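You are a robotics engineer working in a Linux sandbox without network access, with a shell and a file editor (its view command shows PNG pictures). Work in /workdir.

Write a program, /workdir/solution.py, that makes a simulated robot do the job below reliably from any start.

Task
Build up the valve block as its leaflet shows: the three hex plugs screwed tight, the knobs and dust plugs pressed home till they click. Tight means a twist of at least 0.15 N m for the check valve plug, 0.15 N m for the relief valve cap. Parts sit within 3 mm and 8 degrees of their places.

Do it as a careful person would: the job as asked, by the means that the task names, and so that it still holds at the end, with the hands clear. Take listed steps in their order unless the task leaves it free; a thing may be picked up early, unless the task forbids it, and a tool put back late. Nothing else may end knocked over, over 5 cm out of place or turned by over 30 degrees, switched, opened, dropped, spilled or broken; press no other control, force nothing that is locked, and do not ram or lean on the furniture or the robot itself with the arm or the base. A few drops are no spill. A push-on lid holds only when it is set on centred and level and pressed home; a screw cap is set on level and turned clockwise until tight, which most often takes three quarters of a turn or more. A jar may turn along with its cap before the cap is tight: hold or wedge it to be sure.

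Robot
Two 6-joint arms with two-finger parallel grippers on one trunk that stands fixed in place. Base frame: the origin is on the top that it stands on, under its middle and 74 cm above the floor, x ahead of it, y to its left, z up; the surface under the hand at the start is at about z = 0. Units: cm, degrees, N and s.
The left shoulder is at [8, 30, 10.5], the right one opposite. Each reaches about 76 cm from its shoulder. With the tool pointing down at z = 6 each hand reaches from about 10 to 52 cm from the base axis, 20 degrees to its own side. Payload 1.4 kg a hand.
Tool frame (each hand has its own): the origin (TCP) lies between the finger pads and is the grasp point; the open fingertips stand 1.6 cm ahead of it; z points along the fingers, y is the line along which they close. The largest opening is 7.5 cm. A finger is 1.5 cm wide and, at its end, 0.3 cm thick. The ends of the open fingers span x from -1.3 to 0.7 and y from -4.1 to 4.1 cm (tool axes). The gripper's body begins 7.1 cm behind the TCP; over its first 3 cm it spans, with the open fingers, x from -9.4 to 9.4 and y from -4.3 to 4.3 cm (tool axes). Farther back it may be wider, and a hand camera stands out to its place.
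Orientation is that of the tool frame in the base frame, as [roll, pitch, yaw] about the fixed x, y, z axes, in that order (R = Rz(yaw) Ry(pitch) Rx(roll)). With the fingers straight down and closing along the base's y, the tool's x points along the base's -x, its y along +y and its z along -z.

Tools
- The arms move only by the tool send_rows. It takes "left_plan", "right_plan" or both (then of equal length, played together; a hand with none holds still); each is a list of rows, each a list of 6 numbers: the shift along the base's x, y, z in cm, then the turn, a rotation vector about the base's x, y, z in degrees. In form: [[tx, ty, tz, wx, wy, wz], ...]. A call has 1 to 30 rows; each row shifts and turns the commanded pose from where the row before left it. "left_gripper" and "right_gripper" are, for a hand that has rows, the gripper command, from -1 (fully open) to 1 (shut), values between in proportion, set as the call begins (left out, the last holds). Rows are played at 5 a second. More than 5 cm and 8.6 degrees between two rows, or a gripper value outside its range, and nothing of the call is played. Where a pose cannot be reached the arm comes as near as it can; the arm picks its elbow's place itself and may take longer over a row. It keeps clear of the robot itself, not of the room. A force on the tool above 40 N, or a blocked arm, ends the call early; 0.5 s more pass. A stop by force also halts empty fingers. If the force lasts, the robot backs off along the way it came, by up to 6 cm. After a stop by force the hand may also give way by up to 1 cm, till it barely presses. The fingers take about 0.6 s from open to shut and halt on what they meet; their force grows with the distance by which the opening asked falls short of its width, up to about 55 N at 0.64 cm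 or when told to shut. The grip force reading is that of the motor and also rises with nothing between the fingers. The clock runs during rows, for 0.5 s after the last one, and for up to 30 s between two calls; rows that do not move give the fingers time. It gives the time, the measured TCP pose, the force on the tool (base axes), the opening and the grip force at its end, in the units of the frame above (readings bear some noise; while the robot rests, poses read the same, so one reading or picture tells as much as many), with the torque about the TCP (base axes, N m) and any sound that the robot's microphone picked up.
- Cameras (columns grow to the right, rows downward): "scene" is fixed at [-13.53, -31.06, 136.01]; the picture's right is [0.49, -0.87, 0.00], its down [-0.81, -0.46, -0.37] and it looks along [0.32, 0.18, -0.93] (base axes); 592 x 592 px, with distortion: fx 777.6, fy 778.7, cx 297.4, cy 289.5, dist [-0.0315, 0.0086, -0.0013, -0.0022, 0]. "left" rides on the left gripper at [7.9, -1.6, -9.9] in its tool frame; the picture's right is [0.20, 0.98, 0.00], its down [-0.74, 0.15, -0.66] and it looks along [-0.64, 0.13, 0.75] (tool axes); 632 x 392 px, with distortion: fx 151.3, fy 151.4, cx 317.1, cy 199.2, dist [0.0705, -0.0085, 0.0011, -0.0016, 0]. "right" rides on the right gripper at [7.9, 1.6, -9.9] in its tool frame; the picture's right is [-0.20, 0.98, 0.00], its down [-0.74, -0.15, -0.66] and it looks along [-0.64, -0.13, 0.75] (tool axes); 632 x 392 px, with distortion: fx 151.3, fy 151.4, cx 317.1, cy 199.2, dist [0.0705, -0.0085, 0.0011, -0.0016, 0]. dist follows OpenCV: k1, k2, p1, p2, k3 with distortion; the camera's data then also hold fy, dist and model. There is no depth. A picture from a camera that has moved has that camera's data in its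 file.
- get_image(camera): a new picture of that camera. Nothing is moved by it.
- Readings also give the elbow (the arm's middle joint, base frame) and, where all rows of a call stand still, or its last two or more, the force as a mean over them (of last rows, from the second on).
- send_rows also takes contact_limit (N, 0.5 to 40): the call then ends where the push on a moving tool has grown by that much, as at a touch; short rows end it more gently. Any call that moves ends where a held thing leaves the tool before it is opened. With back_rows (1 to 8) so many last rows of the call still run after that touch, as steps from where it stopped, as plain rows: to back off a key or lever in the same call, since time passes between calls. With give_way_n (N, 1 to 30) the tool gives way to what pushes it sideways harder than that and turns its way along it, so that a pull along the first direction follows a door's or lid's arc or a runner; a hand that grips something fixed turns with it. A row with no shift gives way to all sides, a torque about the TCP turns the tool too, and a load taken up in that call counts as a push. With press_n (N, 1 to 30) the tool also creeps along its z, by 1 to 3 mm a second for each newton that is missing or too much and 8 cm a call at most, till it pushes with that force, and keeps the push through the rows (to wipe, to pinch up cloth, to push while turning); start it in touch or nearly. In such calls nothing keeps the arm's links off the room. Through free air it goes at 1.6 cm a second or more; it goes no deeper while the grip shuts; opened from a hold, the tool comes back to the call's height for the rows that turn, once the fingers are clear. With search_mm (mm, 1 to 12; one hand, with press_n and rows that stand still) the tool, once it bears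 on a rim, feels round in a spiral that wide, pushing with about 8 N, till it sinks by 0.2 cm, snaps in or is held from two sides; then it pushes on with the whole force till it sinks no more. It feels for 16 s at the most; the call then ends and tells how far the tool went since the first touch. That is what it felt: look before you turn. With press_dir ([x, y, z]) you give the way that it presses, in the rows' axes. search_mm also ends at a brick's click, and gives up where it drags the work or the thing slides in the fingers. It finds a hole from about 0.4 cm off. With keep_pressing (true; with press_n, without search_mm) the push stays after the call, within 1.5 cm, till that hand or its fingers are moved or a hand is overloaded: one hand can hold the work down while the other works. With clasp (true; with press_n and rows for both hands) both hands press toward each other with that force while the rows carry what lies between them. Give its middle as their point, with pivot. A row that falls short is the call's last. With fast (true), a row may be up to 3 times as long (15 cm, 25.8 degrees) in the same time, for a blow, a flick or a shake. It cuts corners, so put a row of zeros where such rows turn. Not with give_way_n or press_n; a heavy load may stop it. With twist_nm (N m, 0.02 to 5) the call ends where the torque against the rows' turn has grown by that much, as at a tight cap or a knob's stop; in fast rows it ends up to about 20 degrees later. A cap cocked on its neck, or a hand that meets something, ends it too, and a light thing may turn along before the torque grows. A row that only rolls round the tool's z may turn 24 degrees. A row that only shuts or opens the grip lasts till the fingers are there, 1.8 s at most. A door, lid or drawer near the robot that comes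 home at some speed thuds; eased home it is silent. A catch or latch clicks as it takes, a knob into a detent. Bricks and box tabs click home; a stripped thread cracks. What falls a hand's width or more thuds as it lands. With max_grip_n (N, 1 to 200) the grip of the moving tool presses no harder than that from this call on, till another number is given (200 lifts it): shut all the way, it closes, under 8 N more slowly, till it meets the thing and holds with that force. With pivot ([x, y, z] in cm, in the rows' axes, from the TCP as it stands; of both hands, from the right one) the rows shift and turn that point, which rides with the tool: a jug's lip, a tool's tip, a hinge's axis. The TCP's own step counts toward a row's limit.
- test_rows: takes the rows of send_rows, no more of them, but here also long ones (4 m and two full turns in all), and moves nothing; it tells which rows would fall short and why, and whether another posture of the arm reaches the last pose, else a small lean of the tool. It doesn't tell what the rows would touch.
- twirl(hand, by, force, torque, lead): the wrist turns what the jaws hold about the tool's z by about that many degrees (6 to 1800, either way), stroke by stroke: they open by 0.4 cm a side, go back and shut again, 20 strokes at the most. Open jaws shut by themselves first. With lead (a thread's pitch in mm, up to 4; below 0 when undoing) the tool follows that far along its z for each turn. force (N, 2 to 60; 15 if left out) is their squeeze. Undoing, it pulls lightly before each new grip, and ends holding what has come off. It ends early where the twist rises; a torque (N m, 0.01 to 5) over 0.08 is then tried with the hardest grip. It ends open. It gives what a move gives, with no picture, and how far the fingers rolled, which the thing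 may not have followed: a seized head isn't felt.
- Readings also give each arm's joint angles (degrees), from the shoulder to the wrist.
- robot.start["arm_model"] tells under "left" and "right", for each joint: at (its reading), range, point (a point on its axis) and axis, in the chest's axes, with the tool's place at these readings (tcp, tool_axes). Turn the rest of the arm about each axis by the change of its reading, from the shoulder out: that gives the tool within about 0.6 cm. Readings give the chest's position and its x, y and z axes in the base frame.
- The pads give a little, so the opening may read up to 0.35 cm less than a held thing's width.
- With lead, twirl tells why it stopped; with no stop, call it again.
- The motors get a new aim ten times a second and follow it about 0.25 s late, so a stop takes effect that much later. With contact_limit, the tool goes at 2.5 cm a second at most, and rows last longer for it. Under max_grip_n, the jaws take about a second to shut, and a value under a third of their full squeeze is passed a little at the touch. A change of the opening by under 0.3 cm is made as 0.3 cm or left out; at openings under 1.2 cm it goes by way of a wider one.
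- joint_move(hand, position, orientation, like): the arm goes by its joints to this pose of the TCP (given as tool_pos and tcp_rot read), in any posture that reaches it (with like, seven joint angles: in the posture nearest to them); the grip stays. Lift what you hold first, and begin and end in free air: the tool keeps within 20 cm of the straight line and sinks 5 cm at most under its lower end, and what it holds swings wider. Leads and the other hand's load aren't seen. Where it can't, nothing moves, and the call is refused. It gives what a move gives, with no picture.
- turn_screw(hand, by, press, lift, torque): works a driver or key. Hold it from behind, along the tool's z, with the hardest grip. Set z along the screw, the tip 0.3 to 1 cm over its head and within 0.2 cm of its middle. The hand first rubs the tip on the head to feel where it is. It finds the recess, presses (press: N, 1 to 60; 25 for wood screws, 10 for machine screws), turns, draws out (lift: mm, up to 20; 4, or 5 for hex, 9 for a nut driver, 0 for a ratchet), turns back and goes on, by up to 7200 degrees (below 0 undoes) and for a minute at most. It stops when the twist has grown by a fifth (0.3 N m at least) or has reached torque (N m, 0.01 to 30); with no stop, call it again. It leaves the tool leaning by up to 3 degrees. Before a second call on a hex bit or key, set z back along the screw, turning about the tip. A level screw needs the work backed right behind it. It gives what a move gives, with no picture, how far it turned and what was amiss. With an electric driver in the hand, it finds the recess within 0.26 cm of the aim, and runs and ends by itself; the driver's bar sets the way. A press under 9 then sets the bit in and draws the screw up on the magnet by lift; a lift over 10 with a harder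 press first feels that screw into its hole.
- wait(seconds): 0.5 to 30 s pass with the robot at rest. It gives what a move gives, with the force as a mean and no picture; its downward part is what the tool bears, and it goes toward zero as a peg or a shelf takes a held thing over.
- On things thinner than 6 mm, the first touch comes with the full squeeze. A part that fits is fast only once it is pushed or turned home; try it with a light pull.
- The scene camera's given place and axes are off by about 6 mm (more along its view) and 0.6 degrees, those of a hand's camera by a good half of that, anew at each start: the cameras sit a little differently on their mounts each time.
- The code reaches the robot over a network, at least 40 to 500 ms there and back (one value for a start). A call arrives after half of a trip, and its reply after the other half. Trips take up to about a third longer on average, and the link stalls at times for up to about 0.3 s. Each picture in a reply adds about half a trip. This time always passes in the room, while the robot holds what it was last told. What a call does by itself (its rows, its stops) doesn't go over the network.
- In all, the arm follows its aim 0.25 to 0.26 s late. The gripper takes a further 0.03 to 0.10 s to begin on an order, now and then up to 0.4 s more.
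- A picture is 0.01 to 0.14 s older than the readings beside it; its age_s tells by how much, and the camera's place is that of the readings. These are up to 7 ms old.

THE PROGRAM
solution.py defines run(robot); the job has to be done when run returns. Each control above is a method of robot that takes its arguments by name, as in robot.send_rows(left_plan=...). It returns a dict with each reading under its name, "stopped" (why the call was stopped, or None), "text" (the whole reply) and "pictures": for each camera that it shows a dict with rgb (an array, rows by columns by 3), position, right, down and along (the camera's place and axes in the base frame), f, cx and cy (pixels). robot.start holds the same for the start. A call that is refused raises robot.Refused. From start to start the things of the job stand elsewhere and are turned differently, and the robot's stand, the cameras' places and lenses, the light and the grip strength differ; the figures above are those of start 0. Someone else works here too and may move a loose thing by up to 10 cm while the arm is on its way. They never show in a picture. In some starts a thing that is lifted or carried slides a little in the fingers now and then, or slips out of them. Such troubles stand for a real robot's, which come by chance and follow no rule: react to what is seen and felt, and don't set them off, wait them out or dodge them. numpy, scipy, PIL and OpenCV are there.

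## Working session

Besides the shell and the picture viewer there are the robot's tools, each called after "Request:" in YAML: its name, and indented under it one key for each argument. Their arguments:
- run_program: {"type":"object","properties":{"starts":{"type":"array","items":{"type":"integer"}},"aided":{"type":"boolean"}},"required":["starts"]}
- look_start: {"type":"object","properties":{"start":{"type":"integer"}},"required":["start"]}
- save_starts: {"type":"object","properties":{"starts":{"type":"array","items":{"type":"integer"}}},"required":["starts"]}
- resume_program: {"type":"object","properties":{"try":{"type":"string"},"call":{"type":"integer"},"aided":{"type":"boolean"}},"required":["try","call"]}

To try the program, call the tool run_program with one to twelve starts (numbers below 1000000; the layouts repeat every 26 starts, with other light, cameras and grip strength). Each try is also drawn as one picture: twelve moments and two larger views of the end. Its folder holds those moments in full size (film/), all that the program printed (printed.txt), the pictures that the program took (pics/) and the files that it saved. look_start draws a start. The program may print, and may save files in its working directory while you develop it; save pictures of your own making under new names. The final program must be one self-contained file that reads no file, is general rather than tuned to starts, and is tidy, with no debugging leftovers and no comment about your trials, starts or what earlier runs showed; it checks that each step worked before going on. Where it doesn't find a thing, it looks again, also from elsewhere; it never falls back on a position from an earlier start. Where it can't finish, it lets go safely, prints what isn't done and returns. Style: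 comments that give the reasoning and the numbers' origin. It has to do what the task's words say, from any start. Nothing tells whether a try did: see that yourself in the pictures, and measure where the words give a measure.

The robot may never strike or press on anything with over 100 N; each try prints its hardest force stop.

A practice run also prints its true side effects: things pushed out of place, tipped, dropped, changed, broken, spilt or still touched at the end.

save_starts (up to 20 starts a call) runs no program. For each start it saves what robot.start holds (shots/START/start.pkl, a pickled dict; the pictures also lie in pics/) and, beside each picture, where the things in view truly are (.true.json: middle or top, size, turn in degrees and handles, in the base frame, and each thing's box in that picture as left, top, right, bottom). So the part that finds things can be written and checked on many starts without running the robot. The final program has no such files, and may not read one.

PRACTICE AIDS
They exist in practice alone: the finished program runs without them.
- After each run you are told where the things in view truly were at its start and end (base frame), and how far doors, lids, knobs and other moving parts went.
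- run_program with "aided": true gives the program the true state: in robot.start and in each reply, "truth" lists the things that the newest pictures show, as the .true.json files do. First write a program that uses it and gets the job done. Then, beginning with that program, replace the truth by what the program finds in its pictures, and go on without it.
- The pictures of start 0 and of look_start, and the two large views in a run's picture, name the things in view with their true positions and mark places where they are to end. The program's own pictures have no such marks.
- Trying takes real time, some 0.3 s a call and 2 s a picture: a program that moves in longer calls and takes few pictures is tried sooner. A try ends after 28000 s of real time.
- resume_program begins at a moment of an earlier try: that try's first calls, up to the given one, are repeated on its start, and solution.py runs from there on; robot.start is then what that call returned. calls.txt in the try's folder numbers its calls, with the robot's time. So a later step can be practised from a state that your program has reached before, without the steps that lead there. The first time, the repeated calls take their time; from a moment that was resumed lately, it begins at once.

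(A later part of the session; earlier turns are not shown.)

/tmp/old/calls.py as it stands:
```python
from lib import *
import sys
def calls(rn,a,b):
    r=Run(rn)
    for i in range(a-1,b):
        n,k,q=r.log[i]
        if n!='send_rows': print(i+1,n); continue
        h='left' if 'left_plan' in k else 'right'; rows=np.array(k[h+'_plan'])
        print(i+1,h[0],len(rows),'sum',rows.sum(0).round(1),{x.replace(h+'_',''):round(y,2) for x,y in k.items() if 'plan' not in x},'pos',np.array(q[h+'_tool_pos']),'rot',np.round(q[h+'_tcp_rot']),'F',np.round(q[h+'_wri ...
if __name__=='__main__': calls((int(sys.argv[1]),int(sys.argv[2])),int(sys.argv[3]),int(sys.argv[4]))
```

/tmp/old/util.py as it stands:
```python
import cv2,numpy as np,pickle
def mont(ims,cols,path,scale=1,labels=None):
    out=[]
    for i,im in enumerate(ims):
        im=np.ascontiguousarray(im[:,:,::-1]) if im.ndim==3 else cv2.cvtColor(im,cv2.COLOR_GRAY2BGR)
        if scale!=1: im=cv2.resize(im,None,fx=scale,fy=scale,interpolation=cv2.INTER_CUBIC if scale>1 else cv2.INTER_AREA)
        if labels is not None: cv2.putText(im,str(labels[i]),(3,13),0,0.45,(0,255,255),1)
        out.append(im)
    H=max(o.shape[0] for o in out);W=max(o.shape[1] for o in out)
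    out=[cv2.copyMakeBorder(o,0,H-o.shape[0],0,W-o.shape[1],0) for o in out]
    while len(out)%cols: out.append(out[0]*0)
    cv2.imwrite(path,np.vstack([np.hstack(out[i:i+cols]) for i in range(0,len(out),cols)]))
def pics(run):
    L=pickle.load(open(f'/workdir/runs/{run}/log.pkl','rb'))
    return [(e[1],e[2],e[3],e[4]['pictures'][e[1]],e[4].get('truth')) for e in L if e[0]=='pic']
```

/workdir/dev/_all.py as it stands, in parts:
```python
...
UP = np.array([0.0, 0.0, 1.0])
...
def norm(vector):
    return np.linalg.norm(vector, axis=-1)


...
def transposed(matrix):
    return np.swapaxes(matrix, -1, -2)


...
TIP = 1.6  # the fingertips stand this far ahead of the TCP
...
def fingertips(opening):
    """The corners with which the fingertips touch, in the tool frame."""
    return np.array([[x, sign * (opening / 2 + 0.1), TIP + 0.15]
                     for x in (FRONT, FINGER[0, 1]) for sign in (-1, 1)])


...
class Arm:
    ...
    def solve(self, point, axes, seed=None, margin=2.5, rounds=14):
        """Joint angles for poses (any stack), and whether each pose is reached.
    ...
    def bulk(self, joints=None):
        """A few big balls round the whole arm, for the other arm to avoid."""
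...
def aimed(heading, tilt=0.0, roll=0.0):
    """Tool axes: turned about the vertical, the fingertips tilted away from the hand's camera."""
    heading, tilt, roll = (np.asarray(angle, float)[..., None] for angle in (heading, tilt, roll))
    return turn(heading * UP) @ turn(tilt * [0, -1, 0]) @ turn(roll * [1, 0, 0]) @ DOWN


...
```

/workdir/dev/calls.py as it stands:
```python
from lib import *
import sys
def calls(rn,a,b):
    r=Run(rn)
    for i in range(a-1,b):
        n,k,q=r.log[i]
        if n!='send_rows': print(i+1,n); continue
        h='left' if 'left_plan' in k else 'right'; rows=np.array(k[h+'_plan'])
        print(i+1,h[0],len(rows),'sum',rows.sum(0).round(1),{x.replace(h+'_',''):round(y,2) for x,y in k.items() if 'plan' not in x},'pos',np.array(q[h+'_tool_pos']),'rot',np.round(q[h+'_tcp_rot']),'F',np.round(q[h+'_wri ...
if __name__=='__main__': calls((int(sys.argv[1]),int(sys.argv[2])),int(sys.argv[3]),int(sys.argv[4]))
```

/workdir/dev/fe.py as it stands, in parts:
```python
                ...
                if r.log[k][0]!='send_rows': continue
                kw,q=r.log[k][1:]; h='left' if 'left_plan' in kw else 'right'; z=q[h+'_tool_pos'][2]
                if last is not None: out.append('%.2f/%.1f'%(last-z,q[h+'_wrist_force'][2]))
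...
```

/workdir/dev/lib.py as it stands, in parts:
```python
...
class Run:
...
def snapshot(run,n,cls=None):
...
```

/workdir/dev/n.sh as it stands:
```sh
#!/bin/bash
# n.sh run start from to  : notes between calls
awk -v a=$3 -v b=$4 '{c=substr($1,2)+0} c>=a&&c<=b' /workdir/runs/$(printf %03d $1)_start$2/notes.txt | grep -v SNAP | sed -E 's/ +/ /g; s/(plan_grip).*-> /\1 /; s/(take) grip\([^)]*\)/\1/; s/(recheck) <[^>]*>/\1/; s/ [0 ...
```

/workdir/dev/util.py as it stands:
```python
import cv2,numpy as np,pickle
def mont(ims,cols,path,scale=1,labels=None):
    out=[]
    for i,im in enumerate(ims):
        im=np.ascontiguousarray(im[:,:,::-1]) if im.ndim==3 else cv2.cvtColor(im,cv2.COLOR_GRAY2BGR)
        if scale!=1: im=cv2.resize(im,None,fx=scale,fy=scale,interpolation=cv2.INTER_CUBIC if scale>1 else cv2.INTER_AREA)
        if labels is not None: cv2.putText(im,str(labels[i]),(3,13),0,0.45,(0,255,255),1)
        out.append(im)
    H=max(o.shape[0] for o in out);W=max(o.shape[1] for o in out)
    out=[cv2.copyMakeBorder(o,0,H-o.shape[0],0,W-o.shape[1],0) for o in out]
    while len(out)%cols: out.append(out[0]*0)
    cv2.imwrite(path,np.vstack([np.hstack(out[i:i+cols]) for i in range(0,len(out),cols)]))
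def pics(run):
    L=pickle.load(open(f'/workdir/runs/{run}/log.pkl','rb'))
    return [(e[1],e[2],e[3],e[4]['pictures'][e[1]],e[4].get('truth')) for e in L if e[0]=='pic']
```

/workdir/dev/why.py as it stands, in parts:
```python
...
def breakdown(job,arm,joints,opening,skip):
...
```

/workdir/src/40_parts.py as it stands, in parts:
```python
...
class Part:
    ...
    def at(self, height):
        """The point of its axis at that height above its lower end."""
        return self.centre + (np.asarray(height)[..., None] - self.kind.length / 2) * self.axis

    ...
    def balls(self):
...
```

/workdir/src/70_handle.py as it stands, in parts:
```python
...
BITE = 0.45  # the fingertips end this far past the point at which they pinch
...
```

```bash
cd /workdir && cat dev/why3.py dev/why2.py; cat dev/lib.py | head -90; W=210 dev/n.sh 33 183 950 1000 | head -40
```

```text
from why2 import *
import time
for c in CASES+[(161,144,'relief spring',[43,23])]:
    job,part=case(*c); seat=next(s for s in job.seats if s.kind is part.kind); job.failures=[]; t=time.time()
    try: g=job.plan_grip(part,seat); print(c[2],g.arm.hand,'askew',g.askew,'direct',g.direct,'risk %.1f cost %.1f op %.1f'%(g.risk,g.cost,g.opening),'roll',np.degrees(np.arcsin(g.axes[2,1])).round(),g.joints[0].round(),g.arm.own_gap(g.joints[0]).round(1),round(time.time()-t,1))
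    except Trouble as e: print(c,e)
from why import *
import glob
CASES=[(160,938,'return spring',[18,-33]),(161,623,'check valve plug',[14,33]),(157,1156,'red dust plug',[13,31]),(180,201,'relief poppet',[32,10]),(170,301,'steel ball',[32,2])]
def case(run,n,name,xy):
    job,t=snapshot(f'032_start{run}',n)
    return job,min([p for p in job.room.parts if p.kind.name==name],key=lambda p:norm(p.centre[:2]-xy))
if __name__=='__main__':
  for c in CASES:
    job,part=case(*c); print('==',c,[(p.kind.name,p.centre.round(1)) for p in job.room.parts if 0<norm(p.centre-part.centre)<7])
    rnd=np.random.default_rng(0); n=6000
    for roll in (0,12,25):
      for arm in job.able:
        H,T,R=rnd.uniform(0,360,n),rnd.uniform(-40,48,n),rnd.choice([-roll,roll],n)
        A=aimed(H,T,R); w=part.kind.width if part.axis[2]>.99 else 2*part.kind.radius
        op=w+0.7+np.abs(np.sin(np.radians(roll)))*1.0
        pinch=np.tile(part.at(part.kind.waist),(n,1)); P=pinch-(TIP-BITE)*A[...,2]
        low=(P[:,None]+fingertips(op)@transposed(A))[...,2].min(1); P[:,2]+=np.maximum(0.15-low,0)
        lo,ok=arm.solve(P,A,margin=3); hi,ok2=arm.solve(P+2.5*UP,A,lo,3); ok&=ok2
        if not ok.any(): continue
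        b=breakdown(job,arm,lo[ok],op,[part]); b2=breakdown(job,arm,hi[ok],op,[part]); b.pop('floor')
        N=list(b); G=np.array([np.minimum(b[n],b2[n]) for n in N]); m=G.min(0)
        for i in m.argsort()[::-1][:1]:
            k=np.flatnonzero(ok)[i]; o=G[:,i].argsort()[:3]
            print('   ',arm.hand,'n>0.1',(m>.1).sum(),'H T R',H[k].round(),T[k].round(),R[k],lo[k].round(),[(N[j],round(float(G[j,i]),2)) for j in o])
import glob,sys
_src=''.join(open(f).read()+'\n\n' for f in sorted(glob.glob('/workdir/src/*.py')))
open('/workdir/dev/_all.py','w').write(_src)
from _all import *
from util import mont,pics
import pickle
np.set_printoptions(linewidth=200,suppress=True,precision=2)
def start(s): return pickle.load(open(f'/workdir/shots/{s%26}/start.pkl','rb'))
def rpy(a): return Rotation.from_euler('xyz',a,degrees=True).as_matrix()
import os
class Run:
    def __init__(s,name):
        if isinstance(name,tuple): name=f'{name[0]:03d}_start{name[1]}'
        s.name=name; s.dir=f'/workdir/runs/{name}'; s.__dict__.update(pickle.load(open(s.dir+'/log.pkl','rb')))
        s.files=[f for f in sorted(os.listdir(s.dir+'/pics'),key=lambda f:int(f.split('_')[0])) if f.endswith('.png') and not f.startswith('000_')]
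        s.picrep=[e for e in s.log if e[0]=='get_image']; s.files=s.files[len(s.files)-len(s.picrep):]
        e=s.extra
        while 'from' in e:
            d=pickle.load(open(f"/workdir/runs/{e['from'][0]}/log.pkl",'rb')); s.start=d['start']; e=d['extra']
        s.arms={h:Arm(s,h) for h in('left','right')}
        for h,t in s.extra.get('tint',{}).items(): s.arms[h].tint=t
        if 'offsets' in s.extra:
            for h,a in s.arms.items(): a.offsets=s.extra['offsets'][h]; a.mount=s.extra['mount'][h]; a.shift=s.extra.get('shift',{}).get(h,np.zeros(3))
            s.block=Block(*s.extra['block'])
        s.vd={v['number']:v for v in s.views}
    def rgb(s,n): return np.ascontiguousarray(cv2.imread(s.dir+'/pics/'+s.files[n-1])[:,:,::-1])
    def view(s,n,final=True):
        p=dict(list(s.picrep[n-1][2]['pictures'].values())[0]); p['rgb']=s.rgb(n); v=View(p); v.number=n
        if n in s.vd:
            d=s.vd[n]; v.arm=s.arms[d['hand']]; v.motors=d['motors']; v.opening=d['opening']; v.truth=d['truth']
            v.eye,v.axes=v.arm.camera(v.motors+v.arm.offsets) if final else (d['eye'],d['axes'])
        return v
def crop(v,p,half=2.6,size=110,up=UP):
    """virtual pinhole view centred on p, world-up upright"""
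    z=unit(p-v.eye); x=unit(np.cross(z,up)); y=np.cross(z,x); g=np.linspace(-half,half,size)
    P=p+g[None,:,None]*x+g[:,None,None]*y; px=v.pixel(P).astype(np.float32)
    return cv2.remap(v.rgb,px[...,0],px[...,1],cv2.INTER_CUBIC)
def things(r):
    T=[]
    for d in r.views:
        for t in (d['truth'] or []):
            if not any(t['name']==u['name'] and norm(np.array(t['centre'])-u['centre'])<1 for u in T): T.append(t)
    return T
def bench(r):
    """Bench with the run's final calibration and all views furnished"""
    b=Bench.__new__(Bench); b.arms=list(r.arms.values()); b.room=Room(b.arms); b.room.block=r.block; b.views=[]; b.able=b.arms
    for n,d in r.vd.items():
        last=[e for e in r.log[:d['call']] if 'left_tool_pos' in e[2]]
        for a in b.arms:
            if last: a.read(last[-1][2])
        b.views.append(b.furnish(r.view(n)))
    for a in b.arms: a.tint=bench_tint([v for v in b.views if v.arm is a],r.block)
    return b
RUNS=[(9,4),(9,12)]+[(10,s) for s in (26,34,41,43,45,50)]
class _NoRobot:
    def test_rows(s,**k): return {'text':'ok'}
def snapshot(run,n,cls=None):
    import _all
    class U(pickle.Unpickler):
        def persistent_load(s,p):
            if p[0]=='robot': return _NoRobot()
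            if p[0]=='kind': return next(k for k in KINDS if k.name==p[1])
            return getattr(_all,p[1])
    job,t=U(open(f'/workdir/runs/{run}/snap_{n}.pkl','rb')).load()
    return job,t
def show(patch,part,size=150):
    """picture+overlay | colour | edges"""
    im=patch.cut(patch.view.rgb).astype(np.float32); im=np.clip(im*min(150/np.median(im),2.0),0,255); e=patch.clues(part.kind)/patch.step**2
    z=lambda a:cv2.resize(np.clip(a,0,255).astype(np.uint8),(size,size),interpolation=cv2.INTER_CUBIC)
    d=cv2.resize(patch.drawing(part),(size,size),interpolation=cv2.INTER_LINEAR); ed=cv2.Canny((d*100).astype(np.uint8),60,100)>0
    a=z(im); o=a.copy(); o[ed]=(0,255,0)
    c=z(np.dstack([(e[...,0]+part.kind.faint)*255]*2+[(e[...,0]+part.kind.faint)*255*patch.known])); g=z(np.dstack([np.hypot(e[...,1],e[...,2])*255]*3))
    return [a,o,c,g]
_B={}
def scene(rn):
    if rn not in _B:
        r=Run(rn); b=bench(r); V=[v for v in b.views if v.opening>7 and v.eye[2]>14]; find_furniture(b.room,V); _B[rn]=(r,b,V,Finder(b.room))
    return _B[rn]
Grip.__new__.__defaults__=(0,0,0,0)
[950 p152] fit [spool knob -3.3] -> None | pic152 truth [ 0.12 -0.11 0.1 ] tilt 0
[950 p152] FIT [red dust plug +9.5] cpu 102
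[954 p152] !! plan_grip Trouble there is no way to take the red dust plug
[957 p153] look_at <red dust plug [13.3 31.41 1.15] t0 g3.0 m0.57> -> pic153 | 
[959 p154] look_at <red dust plug [13.3 31.41 1.15] t0 g3.0 m0.57> pic153 -> pic154 | 
[962 p155] look_at <red dust plug [13.3 31.41 1.15] t0 g3.0 m0.57> pic153 pic154 -> pic155 | 
[962 p155] recheck pic153 pic154 pic155 -> <red dust plug [13.5 31.57 1.15] t0 g3.4 m0.70> | truth-belief [-0.1 -0.27 0.05] tilt 0 DOUBT
[962 p155] examine <red dust plug [13.3 31.41 1.15] t0 g3.0 m0.57> -> None | 
[965 p155] STOP left None ["left hand out of reach, approached as far as the arm can: row 9 (row 9: the arm would meet the robot's body; short by 0.3 cm and 1.0 degrees)"]
[968 p157] look_at <red dust plug [13.5 31.57 1.15] t0 g3.4 m0.70> -> pic157 | 
[968 p157] recheck pic157 -> <red dust plug [13.5 31.53 1.15] t0 g4.1 m0.73> | truth-belief [-0.1 -0.23 0.05] tilt 0 DOUBT
[970 p157] STOP left None ["left hand out of reach, approached as far as the arm can: row 12 (row 12: the arm would meet the robot's body; short by 0.4 cm and 2.0 degrees)"]
[971 p157] !! travel Trouble the left arm did not get there
[971 p157] RECOVER
[973 p157] FIT [red dust plug +9.5] cpu 108
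[977 p157] !! plan_grip Trouble there is no way to take the red dust plug
[979 p158] look_at <red dust plug [13.5 31.53 1.15] t0 g4.1 m0.73> -> pic158 | 
[981 p159] look_at <red dust plug [13.5 31.53 1.15] t0 g4.1 m0.73> pic158 -> pic159 | 
[983 p160] look_at <red dust plug [13.5 31.53 1.15] t0 g4.1 m0.73> pic158 pic159 -> pic160 | 
[983 p160] recheck pic158 pic159 pic160 -> <red dust plug [13.5 31.53 1.15] t0 g4.7 m0.82> | truth-belief [-0.1 -0.23 0.05] tilt 0 DOUBT
[983 p160] examine <red dust plug [13.5 31.53 1.15] t0 g4.1 m0.73> -> None | 
[987 p160] !! plan_grip Trouble there is no way to take the red dust plug
[987 p160] RECOVER
[989 p160] FIT [red dust plug +9.5] cpu 112
[993 p160] !! plan_grip Trouble there is no way to take the red dust plug
[995 p161] look_at <red dust plug [13.5 31.53 1.15] t0 g4.7 m0.82> -> pic161 | 
[997 p162] look_at <red dust plug [13.5 31.53 1.15] t0 g4.7 m0.82> pic161 -> pic162 | 
[999 p163] look_at <red dust plug [13.5 31.53 1.15] t0 g4.7 m0.82> pic161 pic162 -> pic163 | 
[999 p163] recheck pic161 pic162 pic163 -> <red dust plug [13.88 31.71 1.15] t0 g4.2 m0.73> | truth-belief [-0.48 -0.41 0.05] tilt 0 DOUBT
[999 p163] examine <red dust plug [13.5 31.53 1.15] t0 g4.7 m0.82> -> None | 
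```

View /workdir/runs/033_start183/film.png

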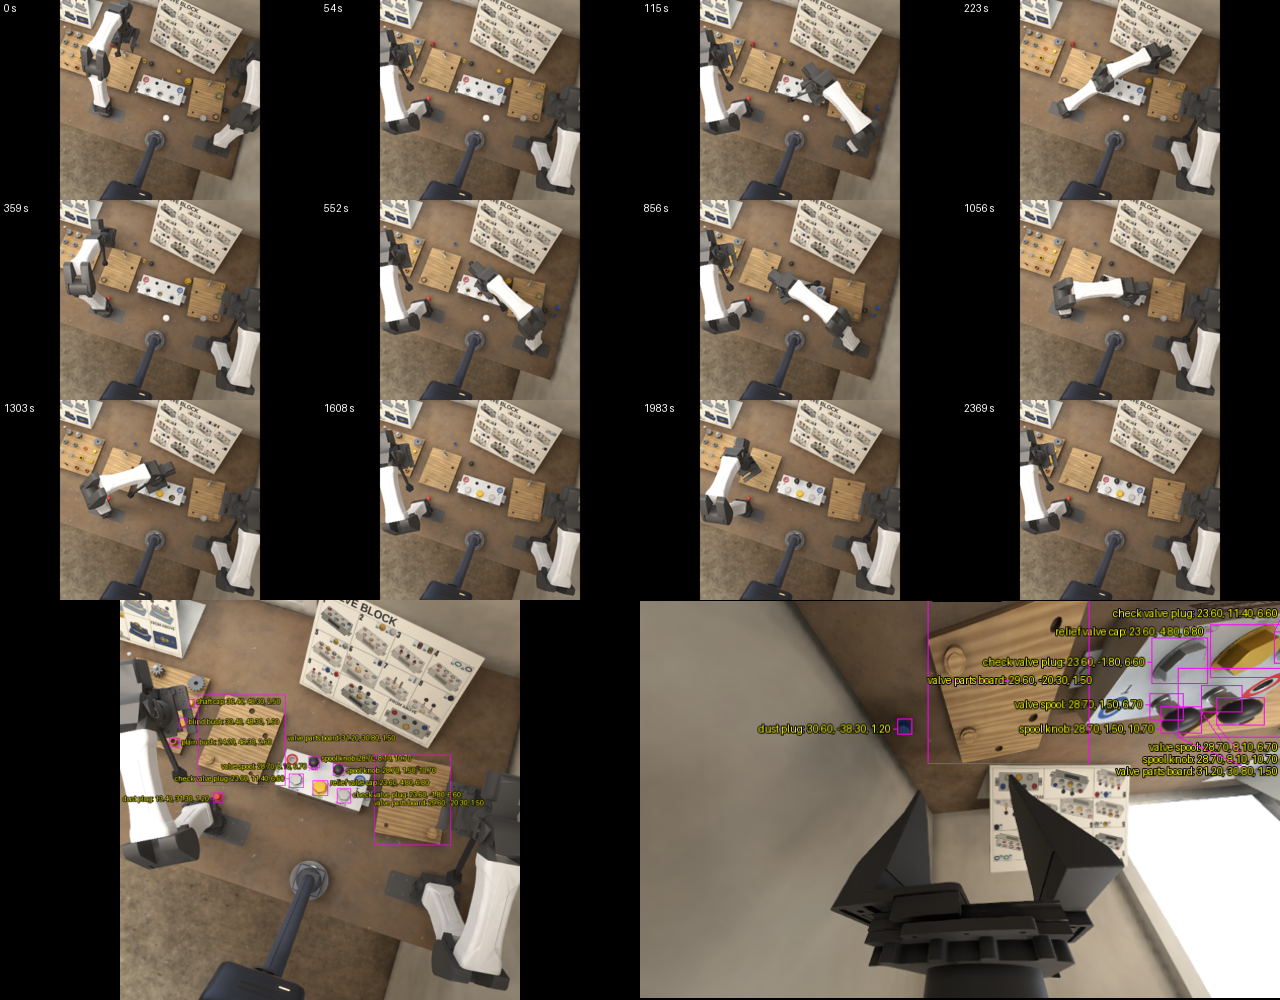

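```bash
cd /workdir/dev && export OMP_NUM_THREADS=1 && cat why.py; cat > t1.py <<'E'
from lib import *
r=Run((33,183))
for i in list(range(950,978)):
    n,k,q=r.log[i]
    if n=='test_rows': print(i+1,len(k.get('left_plan',k.get('right_plan'))),list(k),q['text'][:330].replace('\n',' | '))
E
python t1.py; ls ../runs/033_start183/*.pkl | tail -4
```

```text
from lib import *
import sys
def breakdown(job,arm,joints,opening,skip):
    room=job.room; c,r=arm.balls(joints,opening); out={}
    out['floor']=(c[...,2]-r).min(-1)
    names=['tray']*len(room.trays)+['kit']*len(room.kit)+['leaf']*len(room.leaflets)+['block','foot','wall','corner']
    for n,b in zip(names,room.boxes()):
        g=(box_distance(c,*b)-(0.7 if b[2][2]>15 else 0)-r).min(-1); out[n]=np.minimum(out.get(n,99),g)
    for i,rod in enumerate(room.rods(skip)):
        n='mast' if i<2 else 'base' if i<4 else 'part'
        out[n]=np.minimum(out.get(n,99),(rod_distance(c,*rod)-r).min(-1))
    out['own']=arm.own_gap(joints)+0.4
    out['wrist']=norm((arm.chain(joints)[2][...,4,:]-arm.base)[...,:2])-8
    return out
def why(job,part):
    print(part.kind.name,part.centre,tilt_of(part.axis).round())
    for arm in job.able:
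        P,A=grip_poses(part,max(part.foot,job.room.level(part.centre)),False); sh=P.shape[:2]
        P=P.reshape(-1,3);A=A.reshape(-1,3,3)
        lo,ok=arm.solve(P,A,margin=3); hi,ok2=arm.solve(P+2.5*UP,A,lo,3)
        print(' ',arm.hand,'poses',len(P),'reach',ok.sum(),(ok&ok2).sum())
        ok&=ok2
        if not ok.any(): continue
        w=part.kind.width if part.axis[2]>.99 else 2*part.kind.radius
        b=breakdown(job,arm,lo[ok],w+0.7,[part]); b2=breakdown(job,arm,hi[ok],w+0.7,[part])
        N=list(b); G=np.array([np.minimum(b[n],b2[n]) for n in N]); m=G.min(0)
        for i in m.argsort()[::-1][:4]:
            k=np.flatnonzero(ok)[i]; o=G[:,i].argsort()[:3]
            print('    tilt',TILTS[k//sh[1]],'head',k%sh[1],lo[k].round(),[(N[j],round(G[j,i],2)) for j in o])
if __name__=='__main__':
  for run,n,name in [(160,938,'return spring'),(161,623,'check valve plug'),(161,147,'relief spring'),(157,1156,'red dust plug'),(180,201,'relief poppet'),(170,301,'steel ball')]:
    import glob
    ns=sorted(int(f.split('_')[-1][:-4]) for f in glob.glob(f'/workdir/runs/032_start{run}/snap_*'))
    n=min(ns,key=lambda x:abs(x-n))
    job,t=snapshot(f'032_start{run}',n); print('==',run,n,job.block.origin,[len(a.snags) for a in job.arms])
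    for p in job.room.parts:
        if p.kind.name==name: why(job,p)
951 10 ['left_plan'] left hand would fall short: row 6, 8, 9 (row 6: the arm would meet the robot's body; short by 0.6 cm and 0.0 degrees; another posture of the arm reaches the last pose)
952 10 ['left_plan'] left hand would fall short: row 8, 9 (row 8: the arm would meet the robot's body; short by 0.8 cm and 0.0 degrees; another posture of the arm reaches the last pose)
953 10 ['left_plan'] left hand would fall short: row 6, 7, 8, 9, 10 (row 6: the arm would meet the robot's body; short by 0.6 cm and 0.0 degrees; no clear posture reaches the last pose from here; it does with the tool turned by [-6.0, 14.0, 3.0] degrees about the base axes)
954 10 ['left_plan'] left hand would fall short: row 9 (row 9: the arm would meet the robot's body; short by 0.4 cm and 0.0 degrees; another posture of the arm reaches the last pose)
963 10 ['left_plan'] every row is in reach
969 10 ['left_plan'] every row is in reach
974 10 ['left_plan'] left hand would fall short: row 6, 8 (row 6: the arm would meet the robot's body; short by 1.3 cm and 0.0 degrees; another posture of the arm reaches the last pose)
975 10 ['left_plan'] left hand would fall short: row 8, 9 (row 8: the arm would meet the robot's body; short by 0.9 cm and 0.0 degrees; another posture of the arm reaches the last pose)
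976 10 ['left_plan'] left hand would fall short: row 6, 8 (row 6: the arm would meet the robot's body; short by 1.3 cm and 0.0 degrees; no clear posture reaches the last pose from here; it does with the tool turned by [-6.0, 14.0, 3.0] degrees about the base axes)
977 10 ['left_plan'] left hand would fall short: row 7, 8, 9 (row 7: the arm would meet the robot's body; short by 0.3 cm and 0.0 degrees; another posture of the arm reaches the last pose)
../runs/033_start183/snap_909.pkl
../runs/033_start183/snap_950.pkl
../runs/033_start183/snap_973.pkl
../runs/033_start183/snap_989.pkl
```

```bash
cd /workdir/dev && export OMP_NUM_THREADS=1 && cat > t1.py <<'E'
from why import *
job,t=snapshot('033_start183',950)
part=[p for p in job.room.parts if p.kind.name=='red dust plug'][0]; part.centre[:2]=[13.4,31.3]
print(job.arms[0].limits.T, job.arms[0].base, job.arms[0].offsets)
rnd=np.random.default_rng(0); n=12000
for roll in (0,12,25,35):
  for arm in job.able:
    H,T,R=rnd.uniform(0,360,n),rnd.uniform(-50,60,n),rnd.choice([-roll,roll],n)
    A=aimed(H,T,R); w=part.kind.width
    op=w+0.7+np.abs(np.sin(np.radians(roll)))*1.0
    pinch=np.tile(part.at(part.kind.waist),(n,1)); P=pinch-(TIP-BITE)*A[...,2]
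    low=(P[:,None]+fingertips(op)@transposed(A))[...,2].min(1); P[:,2]+=np.maximum(0.15-low,0)
    lo,ok=arm.solve(P,A,margin=2); hi,ok2=arm.solve(P+2.5*UP,A,lo,2); ok&=ok2
    if not ok.any(): print(roll,arm.hand,'none'); continue
    b=breakdown(job,arm,lo[ok],op,[part]); b2=breakdown(job,arm,hi[ok],op,[part])
    other=job.arms[arm is job.arms[0]]; c,r=arm.balls(lo[ok],op); C,Rr=other.bulk(other.home)
    b['other']=b2['other']=(norm(c[:,:,None]-C)-r[:,None]-Rr-1.5).min((1,2))
    b['floor']=b['floor']+1
    N=list(b); G=np.array([np.minimum(b[n],b2[n]) for n in N]); m=G.min(0)
    for i in m.argsort()[::-1][:3]:
        k=np.flatnonzero(ok)[i]; o=G[:,i].argsort()[:3]
        print('   ',arm.hand,'ok',ok.sum(),'n>0.1',(m>.1).sum(),'H T R',H[k].round(),T[k].round(),R[k],lo[k].round(),[(N[j],round(float(G[j,i]),2)) for j in o])
E
python t1.py
```

```text
[[-148.  -88.    2.  -88.    2. -118.]
 [ 173.  118.  175.   88.  178.  118.]] [ 6. 30.  0.] [-0.17  0.44  0.3   3.9  -2.8   2.02]
    left ok 6647 n>0.1 0 H T R 48.0 -21.0 0 [-34. -13. 147.  67.  85.  13.] [('own', -0.23), ('part', 0.26), ('base', 0.64)]
    left ok 6647 n>0.1 0 H T R 49.0 -22.0 0 [-34. -13. 147.  67.  85.  14.] [('own', -0.25), ('part', 0.21), ('base', 0.7)]
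    left ok 6647 n>0.1 0 H T R 50.0 -22.0 0 [-35. -12. 147.  67.  85.  14.] [('own', -0.26), ('part', 0.11), ('base', 0.79)]
    right ok 686 n>0.1 0 H T R 140.0 60.0 0 [ 71.  68.  35.  46.  36. -53.] [('other', -2.86), ('tray', -1.0), ('foot', -0.26)]
    right ok 686 n>0.1 0 H T R 138.0 58.0 0 [ 71.  66.  37.  44.  39. -51.] [('other', -3.2), ('tray', -0.69), ('foot', -0.32)]
    right ok 686 n>0.1 0 H T R 130.0 60.0 0 [ 71.  57.  59.  23.  42. -40.] [('other', -3.2), ('floor', -0.3), ('own', 0.18)]
    left ok 6693 n>0.1 27 H T R 29.0 -22.0 12 [ -9.  -7. 144.  68.  94.  19.] [('part', 0.44), ('own', 0.45), ('base', 0.9)]
    left ok 6693 n>0.1 27 H T R 28.0 -21.0 12 [ -7.  -9. 144.  68.  94.  19.] [('own', 0.43), ('base', 0.56), ('part', 0.78)]
    left ok 6693 n>0.1 27 H T R 27.0 -20.0 12 [ -7. -10. 145.  68.  94.  19.] [('own', 0.41), ('base', 0.46), ('part', 0.91)]
    right ok 760 n>0.1 0 H T R 329.0 -39.0 12 [ 69.  65.  44.  48.  55. 111.] [('other', -2.05), ('tray', -1.94), ('floor', 0.78)]
    right ok 760 n>0.1 0 H T R 330.0 -44.0 12 [ 68.  65.  47.  44.  50. 112.] [('tray', -2.07), ('other', -1.0), ('floor', -0.05)]
    right ok 760 n>0.1 0 H T R 333.0 -40.0 12 [ 69.  71.  32.  57.  53. 107.] [('tray', -2.07), ('other', -1.91), ('floor', 0.73)]
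    left ok 6541 n>0.1 34 H T R 17.0 -18.0 25 [ 13.  -5. 144.  69. 103.  30.] [('own', 0.65), ('tray', 0.7), ('base', 0.79)]
    left ok 6541 n>0.1 34 H T R 19.0 -18.0 25 [ 12.  -5. 144.  69. 103.  30.] [('own', 0.6), ('tray', 0.69), ('base', 0.94)]
    left ok 6541 n>0.1 34 H T R 15.0 -18.0 25 [ 15.  -5. 144.  69. 103.  29.] [('base', 0.57), ('tray', 0.63), ('own', 0.77)]
    right ok 1576 n>0.1 0 H T R 162.0 60.0 -25 [ 71.  56.  63.  20.  37. -56.] [('other', -1.97), ('tray', -1.46), ('floor', -1.19)]
    right ok 1576 n>0.1 0 H T R 163.0 59.0 -25 [ 71.  56.  62.  21.  38. -56.] [('other', -2.02), ('tray', -1.47), ('floor', -1.07)]
    right ok 1576 n>0.1 0 H T R 339.0 -44.0 25 [ 69.  59.  64.  25.  51. 111.] [('tray', -2.03), ('other', -1.33), ('floor', -0.81)]
    left ok 6818 n>0.1 21 H T R 7.0 -12.0 35 [ 32.  -4. 145.  70. 110.  41.] [('own', 0.57), ('base', 0.59), ('tray', 0.63)]
    left ok 6818 n>0.1 21 H T R 6.0 -12.0 35 [ 32.  -3. 145.  70. 110.  40.] [('base', 0.52), ('tray', 0.52), ('own', 0.68)]
    left ok 6818 n>0.1 21 H T R 6.0 -11.0 35 [ 33.  -4. 145.  70. 110.  41.] [('base', 0.51), ('own', 0.52), ('tray', 0.7)]
    right ok 2312 n>0.1 0 H T R 93.0 59.0 35 [ 69.  61.  54.  21.  36. -21.] [('other', -1.87), ('floor', -0.57), ('block', 0.12)]
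    right ok 2312 n>0.1 0 H T R 94.0 58.0 35 [ 69.  62.  51.  24.  36. -22.] [('other', -1.88), ('floor', -0.48), ('block', 0.11)]
    right ok 2312 n>0.1 0 H T R 93.0 59.0 35 [ 70.  61.  55.  20.  37. -20.] [('other', -1.88), ('floor', -0.57), ('block', 0.14)]
```

```bash
cd /workdir && W=190 dev/n.sh 33 196 440 500; cd dev; python calls.py 33 196 472 484 | cut -c1-260
```

```text
[446 p93] height 0.34 [23.66 6.39 6.84] [1.3, -0.9, 1.2] 
[446 p93] lower left [check valve o-ring +6.6] -> None | 
[450 p94] ring_offset left [check valve o-ring +6.6] -> [ 0.11 -0.09 0. ] | pic94 truth [ 0.02 -0.16 0.04] tilt 2
[451 p94] over [23.68 6.46 8.3 ] 7.5 -> left | 
[452 p95] ring_offset left [check valve o-ring +6.6] -> [ 0.09 -0.03 0. ] | pic95 truth [ 0.02 -0.16 0.04] tilt 2
[452 p95] centre_ring left [check valve o-ring +6.6] -> True | 
[452 p95] fit [check valve o-ring +6.6] -> None | pic95 truth [ 0.02 -0.16 0.04] tilt 2
[452 p95] FIT [check valve o-ring -6.6] cpu 107
[456 p96] recheck pic96 -> <check valve o-ring [ 23.44 -31.11 2.88] t0 g3.4 m0.68> | truth-belief [-0.14 -0.19 0.02] tilt 0
[463 p96] touch grip(right tilt 25 op 1.8 direct True askew False risk 1.5 left 25 q [-31. -8. 136. 52. 65. -1.]) -> -0.21953109451363195 | 
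[465 p97] look <check valve o-ring [ 23.18 -31.04 2.88] t0 g3.3 m0.63> shift [-0.11 0.05 0. ] truth-belief [ 0.12 -0.26 0.02] tilt 0
[470 p98] in_hand right pic98 -> <check valve o-ring [-0.03 0.97 2. ] t155 g2.3 m0.50> | shift [ 0.01 -0.05 -0.02]
[470 p98] take <check valve o-ring [ 23.18 -31.04 2.88] t0 g3.4 m0.68> pic96 -> None | pic98 w 0.48 truth-belief(tool) [-0.18 -0.17 0.09] tilt 3
[473 p99] in_hand right pic99 0.85 -> <check valve o-ring [-0.16 1.08 2.05] t155 g1.8 m0.38> | shift [-0.13 0.11 0.05]
[473 p99] hover right [check valve o-ring -6.6] -> | pic99 w 0.48 truth-belief(tool) [0.11 0.03 0.2 ] tilt 4 local [ 0.12 -0.05 -0.03]
[479 p99] height 0.16 [23.65 -6.79 6.66] [0.3, -0.6, 1.6] 
[479 p99] lower right [check valve o-ring -6.6] -> None | 
[481 p99] STOP right stopped in row 1 (right hand): the force on the tool passed its limit at 40 N (the readings are from after the stop); the commanded pose is now the measured one []
[483 p100] ring_offset right [check valve o-ring -6.6] -> [0.02 0.02 0. ] | pic100 truth [-0.07 0.04 -0.06] tilt 4
[485 p100] over [23.67 -6.74 8.3 ] 7.5 -> left | 
[486 p101] ring_offset left [check valve o-ring -6.6] -> [0.02 0. 0. ] | pic101 truth [-0.07 0.04 -0.06] tilt 4
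[486 p101] centre_ring right [check valve o-ring -6.6] -> True | 
[486 p101] fit [check valve o-ring -6.6] -> None | pic101 truth [-0.07 0.04 -0.06] tilt 4
[486 p101] FIT [relief valve cap +0.0] cpu 109
[488 p102] recheck pic102 -> <relief valve cap [36.09 -0.19 1.6 ] t0 g8.1 m0.73> | None DOUBT
[491 p103] look_at <relief valve cap [36.09 -0.19 1.6 ] t0 g8.1 m0.73> pic102 -> pic103 | 
[495 p104] look_at <relief valve cap [36.09 -0.19 1.6 ] t0 g8.1 m0.73> pic102 pic103 -> pic104 | 
[495 p104] recheck pic102 pic103 pic104 -> <relief valve cap [36.11 -0.17 1.6 ] t0 g10.1 m0.76> | None
[495 p104] examine <relief valve cap [36.09 -0.19 1.6 ] t0 g8.1 m0.73> pic102 -> None | 
[497 p105] recheck pic105 -> <relief valve cap [36.33 0.01 1.6 ] t0 g9.9 m0.75> | None DOUBT
472 r 5 sum [-0.3 -0.2 -1.6 -0.3  0.4 -0. ] {} pos [24.79 -9.07  9.78] rot [ 155.   -3. -150.] F [0. 1. 2.] w 0.48  
473 get_image
474 r 4 sum [-0.1  0.1 -0.7  0.  -0.1  0. ] {} pos [24.75 -9.06  8.97] rot [ 155.   -3. -150.] F [ 1. -0.  2.] w 0.48  
475 r 4 sum [ 0.  -0.  -0.4  0.2 -0.2  0.6] {} pos [24.78 -9.    8.6 ] rot [ 155.   -3. -150.] F [ 0. -0.  0.] w 0.48  
476 r 4 sum [-0.1  0.1  1.1  1.4  0.8 -0.6] {} pos [24.66 -9.03  8.69] rot [ 155.   -4. -150.] F [-0.  1. -1.] w 0.48  
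477 r 4 sum [ 0.7  0.2 -0.3  0.4 -1.8 -0. ] {} pos [24.83 -8.91  8.65] rot [ 155.   -3. -150.] F [ 0. -0.  0.] w 0.48  
478 r 4 sum [-0.4 -0.5  0.  -1.5  0.9  0. ] {} pos [24.76 -9.01  8.65] rot [ 155.   -3. -150.] F [-0.  0. -0.] w 0.48  
479 r 4 sum [-0.2  0.2 -1.1 -0.5  0.2  0.7] {} pos [24.7  -9.01  8.35] rot [ 155.   -3. -150.] F [ 0. -1.  2.] w 0.48  
480 r 7 sum [0. 0. 0. 0. 0. 0.] {'gripper': 1.0, 'max_grip_n': 2} pos [24.71 -9.01  8.25] rot [ 155.   -3. -150.] F [ 2. -1.  4.] w 0.51  
481 r 4 sum [0. 0. 0. 0. 0. 0.] {'gripper': 0.69} pos [24.65 -8.82  8.43] rot [ 154.   -3. -150.] F [-0.  0.  1.] w 1.2 stopped in row 1 (ri 
482 r 6 sum [ 0.9 -1.1  3.   0.8 -1.4 -0. ] {'max_grip_n': 200} pos [25.18 -9.84 10.58] rot [ 154.   -4. -150.] F [-1.  1. -1.] w 1.22  
483 get_image
484 r 9 sum [ -3.8 -18.8  11.7 -18.  -28.3 -27.4] {} pos [ 21.97 -28.49  22.53] rot [-180.   19. -174.] F [-1.  2. -1.] w 1.22  
```

```bash
cd /workdir && W=200 dev/n.sh 33 196 60 262 | grep -v "height\|look_at" | cut -c1-200; echo; W=200 dev/n.sh 33 196 955 1050 | grep -v "height\|look_at"
```

```text
[66 p30] block [26.07 -0.14 6.5 ] able ['left', 'right'] cpu 38
[66 p30] <valve spool [38.94 26.54 4.45] t0 g2.3 m0.29>
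[66 p30] <check valve o-ring [22.44 34.47 2.88] t0 g3.9 m0.60>
[66 p30] <valve spool [ 40.54 -24.81 4.45] t0 g1.1 m0.17>
[66 p30] <check valve o-ring [ 23.17 -31.25 2.88] t0 g4.5 m0.67>
[66 p30] <relief valve o-ring [ 34.83 -31.04 2.88] t0 g4.3 m0.61>
[66 p30] <relief valve cap [36.31 0.13 1.6 ] t0 g7.4 m0.74>
[66 p30] <check valve plug [ 24.88 -25.36 3.15] t0 g6.8 m0.66>
[66 p30] <check valve plug [47. 24.87 1.35] t0 g6.0 m0.71>
[66 p30] <red dust plug [38.11 11. 1.15] t0 g4.9 m0.86>
[66 p30] <relief poppet [15.09 27.04 0.9 ] t0 g4.1 m0.78>
[66 p30] <relief spring [46.11 32.59 1.35] t0 g4.9 m0.62>
[66 p30] <spool knob [ 16.76 -30.97 1.25] t0 g3.8 m0.73>
[66 p30] <check spring [ 18.24 -12.65 1. ] t0 g3.6 m0.68>
[66 p30] <blue dust plug [ 50.91 -26.7 1.15] t0 g3.6 m0.66>
[66 p30] <return spring [39.56 5.07 1.1 ] t0 g2.9 m0.75>
[66 p30] <return spring [ 26.46 -41.45 1.1 ] t0 g2.7 m0.69>
[66 p30] <check spring [29.3 13.06 1. ] t0 g2.5 m0.61>
[66 p30] <steel ball [32.85 18.28 2.75] t0 g1.1 m0.47>
[66 p30] <steel ball [16.27 3.28 0.95] t0 g1.0 m0.43>
[66 p30] FIT [relief poppet +0.0] cpu 38
[69 p31] recheck pic31 -> <relief poppet [14.79 27.18 0.9 ] t0 g4.0 m0.75> | truth-belief [ 0.31 -0.08 -0. ] tilt 0 DOUBT
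[74 p33] recheck pic31 pic32 pic33 -> <relief poppet [14.81 27.2 0.9 ] t0 g4.2 m0.80> | truth-belief [ 0.29 -0.1 -0. ] tilt 0
[74 p33] examine <relief poppet [14.79 27.18 0.9 ] t0 g4.0 m0.75> pic31 -> None | 
[106 p33] !! plan_grip Trouble there is no way to take the relief poppet
[106 p33] RECOVER
[108 p33] FIT [relief poppet +0.0] cpu 43
[140 p33] !! plan_grip Trouble there is no way to take the relief poppet
[147 p36] recheck pic34 pic35 pic36 -> <relief poppet [15.13 27.18 0.9 ] t0 g4.2 m0.77> | truth-belief [-0.03 -0.08 -0. ] tilt 0
[147 p36] examine <relief poppet [14.81 27.2 0.9 ] t0 g4.2 m0.80> -> None | 
[150 p37] recheck pic37 -> <relief poppet [14.79 27.16 0.9 ] t0 g4.2 m0.78> | truth-belief [ 0.31 -0.06 -0. ] tilt 0
[159 p37] touch grip(left tilt 12 op 3.6 direct True askew False risk 3.5 left 0 q [ 0. -20. 147. 64. 86. 20.]) -> -0.05355067876363839 | 
[161 p38] look <relief poppet [14.78 27.15 0.9 ] t0 g4.3 m0.82> shift [0. 0. 0.] truth-belief [ 0.32 -0.05 -0. ] tilt 0
[166 p39] in_hand left pic39 -> <relief poppet [-0.16 -0. 1.83] t168 g3.1 m0.81> | shift [-0.04 -0. -0.01]
[166 p39] take <relief poppet [14.78 27.15 0.9 ] t0 g4.2 m0.78> pic37 -> None | pic39 w 2.16 truth-belief(tool) [-0.18 -0.06 -0.04] tilt 0
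[169 p40] in_hand left pic40 0.85 -> <relief poppet [-0.05 -0. 1.85] t168 g2.8 m0.71> | shift [0.11 0. 0.02]
[169 p40] hover left [relief poppet +0.0] -> | pic40 w 2.16 truth-belief(tool) [ 0.19 -0.06 0.01] tilt 1 local [ 0.23 -0.16 -0.1 ]
[173 p40] lower left [relief poppet +0.0] -> None | 
[176 p41] has_dropped left [relief poppet +0.0] -> True | 
[176 p41] fit [relief poppet +0.0] -> None | pic41 truth [-0.07 0.04 0. ] tilt 0
[176 p41] FIT [steel ball +6.6] cpu 50
[178 p42] recheck pic42 -> <steel ball [32.85 18.28 2.75] t0 g1.1 m0.47> | None DOUBT
[183 p44] recheck pic42 pic43 pic44 -> None | None
[183 p44] examine <steel ball [32.85 18.28 2.75] t0 g1.1 m0.47> pic42 -> None | 
[183 p44] !! plan_grip Trouble there is no way to take the steel ball
[191 p47] recheck pic45 pic46 pic47 -> <steel ball [32.72 1.7 0.95] t0 g1.1 m0.49> | truth-belief [0.08 0.2 0.05] tilt 73
[191 p47] examine <steel ball [32.54 1.84 0.95] t0 g1.0 m0.56> -> None | 
[191 p47] !! plan_grip Trouble there is no way to take the steel ball
[191 p47] RECOVER
[193 p47] FIT [steel ball +6.6] cpu 61
[196 p48] recheck pic48 -> <steel ball [16.13 3.44 0.95] t0 g1.2 m0.50> | truth-belief [-0.03 -0.04 0.05] tilt 0
[200 p48] touch grip(left tilt 0 op 3.2 direct True askew False risk 1.1 left 0 q [ 74. 15. 112. 53. 90. -16.]) -> -0.21181670295052885 | 
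[202 p49] look <steel ball [16.11 3.57 0.95] t0 g1.7 m0.70> shift [0. 0. 0.] truth-belief [-0.01 -0.17 0.05] tilt 0
[209 p49] take <steel ball [16.11 3.57 0.95] t0 g1.2 m0.50> pic48 -> None | pic49 w 1.75 truth-belief(tool) [-0. -0. 0.24] tilt 4
[212 p50] hover left [steel ball +6.6] -> | pic50 w 1.75 truth-belief(tool) [ 0.27 -0.1 -0.01] tilt 4 local [ 0.05 -0.08 -0.01]
[216 p50] lower left [steel ball +6.6] -> None | 
[218 p50] fit [steel ball +6.6] -> None | pic50 truth [-0.08 -0.16 0. ] tilt 59
[218 p50] FIT [steel ball -6.6] cpu 63
[218 p50] !! plan_grip Trouble there is no way to take the steel ball
[226 p53] recheck pic51 pic52 pic53 -> <steel ball [32.88 2.12 0.95] t0 g0.9 m0.45> | truth-belief [-0.08 -0.22 0.05] tilt 73
[226 p53] examine <steel ball [32.72 1.7 0.95] t0 g1.1 m0.49> -> None | 
[230 p55] recheck pic55 -> <steel ball [32.76 1.62 0.95] t0 g1.0 m0.41> | truth-belief [0.04 0.28 0.05] tilt 73
[230 p55] !! plan_grip Trouble there is no way to take the steel ball
[230 p55] !! plan_grip Trouble there is no way to take the steel ball
[230 p55] RECOVER
[232 p55] FIT [steel ball -6.6] cpu 72
[232 p55] !! plan_grip Trouble there is no way to take the steel ball
[239 p58] recheck pic56 pic57 pic58 -> <steel ball [32.9 1.98 0.95] t0 g1.1 m0.50> | truth-belief [-0.1 -0.08 0.05] tilt 73
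[239 p58] examine <steel ball [32.76 1.62 0.95] t0 g1.0 m0.41> -> None | 
[244 p60] recheck pic60 -> <steel ball [32.66 1.76 0.95] t0 g1.1 m0.46> | truth-belief [0.14 0.14 0.05] tilt 73
[244 p60] !! plan_grip Trouble there is no way to take the steel ball
[244 p60] !! plan_grip Trouble there is no way to take the steel ball
[244 p60] RECOVER
[246 p60] FIT [steel ball -6.6] cpu 81
[246 p60] !! plan_grip Trouble there is no way to take the steel ball
[254 p63] recheck pic61 pic62 pic63 -> <steel ball [33.04 2.06 0.95] t0 g1.1 m0.50> | truth-belief [-0.24 -0.16 0.05] tilt 73
[254 p63] examine <steel ball [32.66 1.76 0.95] t0 g1.1 m0.46> -> None | 
[259 p65] recheck pic65 -> <steel ball [32.94 2.06 0.95] t0 g1.1 m0.48> | truth-belief [-0.14 -0.16 0.05] tilt 73

[956 p141] lower right [valve spool -3.3] -> None | 
[958 p141] fit [valve spool -3.3] -> None | pic141 truth [-0.07 -0.05 0. ] tilt 0
[958 p141] FIT [spool knob +3.3] cpu 132
[958 p141] !! plan_grip Trouble there is no way to take the spool knob
[965 p144] recheck pic142 pic143 pic144 -> None | None
[965 p144] examine <spool knob [31.63 -1.01 1.25] t0 g0.8 m0.28> -> None | 
[965 p144] SEARCH spool knob [31.63 -1.01 1.25]
[974 p148] search spool knob [31.63 -1.01 1.25] -> None | 
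[974 p148] !! plan_grip Trouble there is no way to take the spool knob
[974 p148] RECOVER
[976 p148] FIT [spool knob +3.3] cpu 141
[976 p148] !! plan_grip Trouble there is no way to take the spool knob
[984 p151] recheck pic149 pic150 pic151 -> None | None
[984 p151] examine <spool knob [31.65 -1.63 1.25] t0 g1.2 m0.35> -> None | 
[984 p151] SEARCH spool knob [31.65 -1.63 1.25]
[995 p156] search spool knob [31.65 -1.63 1.25] -> None | 
[995 p156] !! plan_grip Trouble there is no way to take the spool knob
[995 p156] RECOVER
[997 p156] FIT [spool knob +3.3] cpu 151
[997 p156] !! plan_grip Trouble there is no way to take the spool knob
[1005 p159] recheck pic157 pic158 pic159 -> None | None
[1005 p159] examine <spool knob [31.5 -2.84 1.25] t0 g1.2 m0.37> -> None | 
[1005 p159] SEARCH spool knob [31.5 -2.84 1.25]
[1024 p167] search spool knob [31.5 -2.84 1.25] -> None | 
[1024 p167] !! plan_grip Trouble there is no way to take the spool knob
[1024 p167] RECOVER
[1026 p167] STOCK
```

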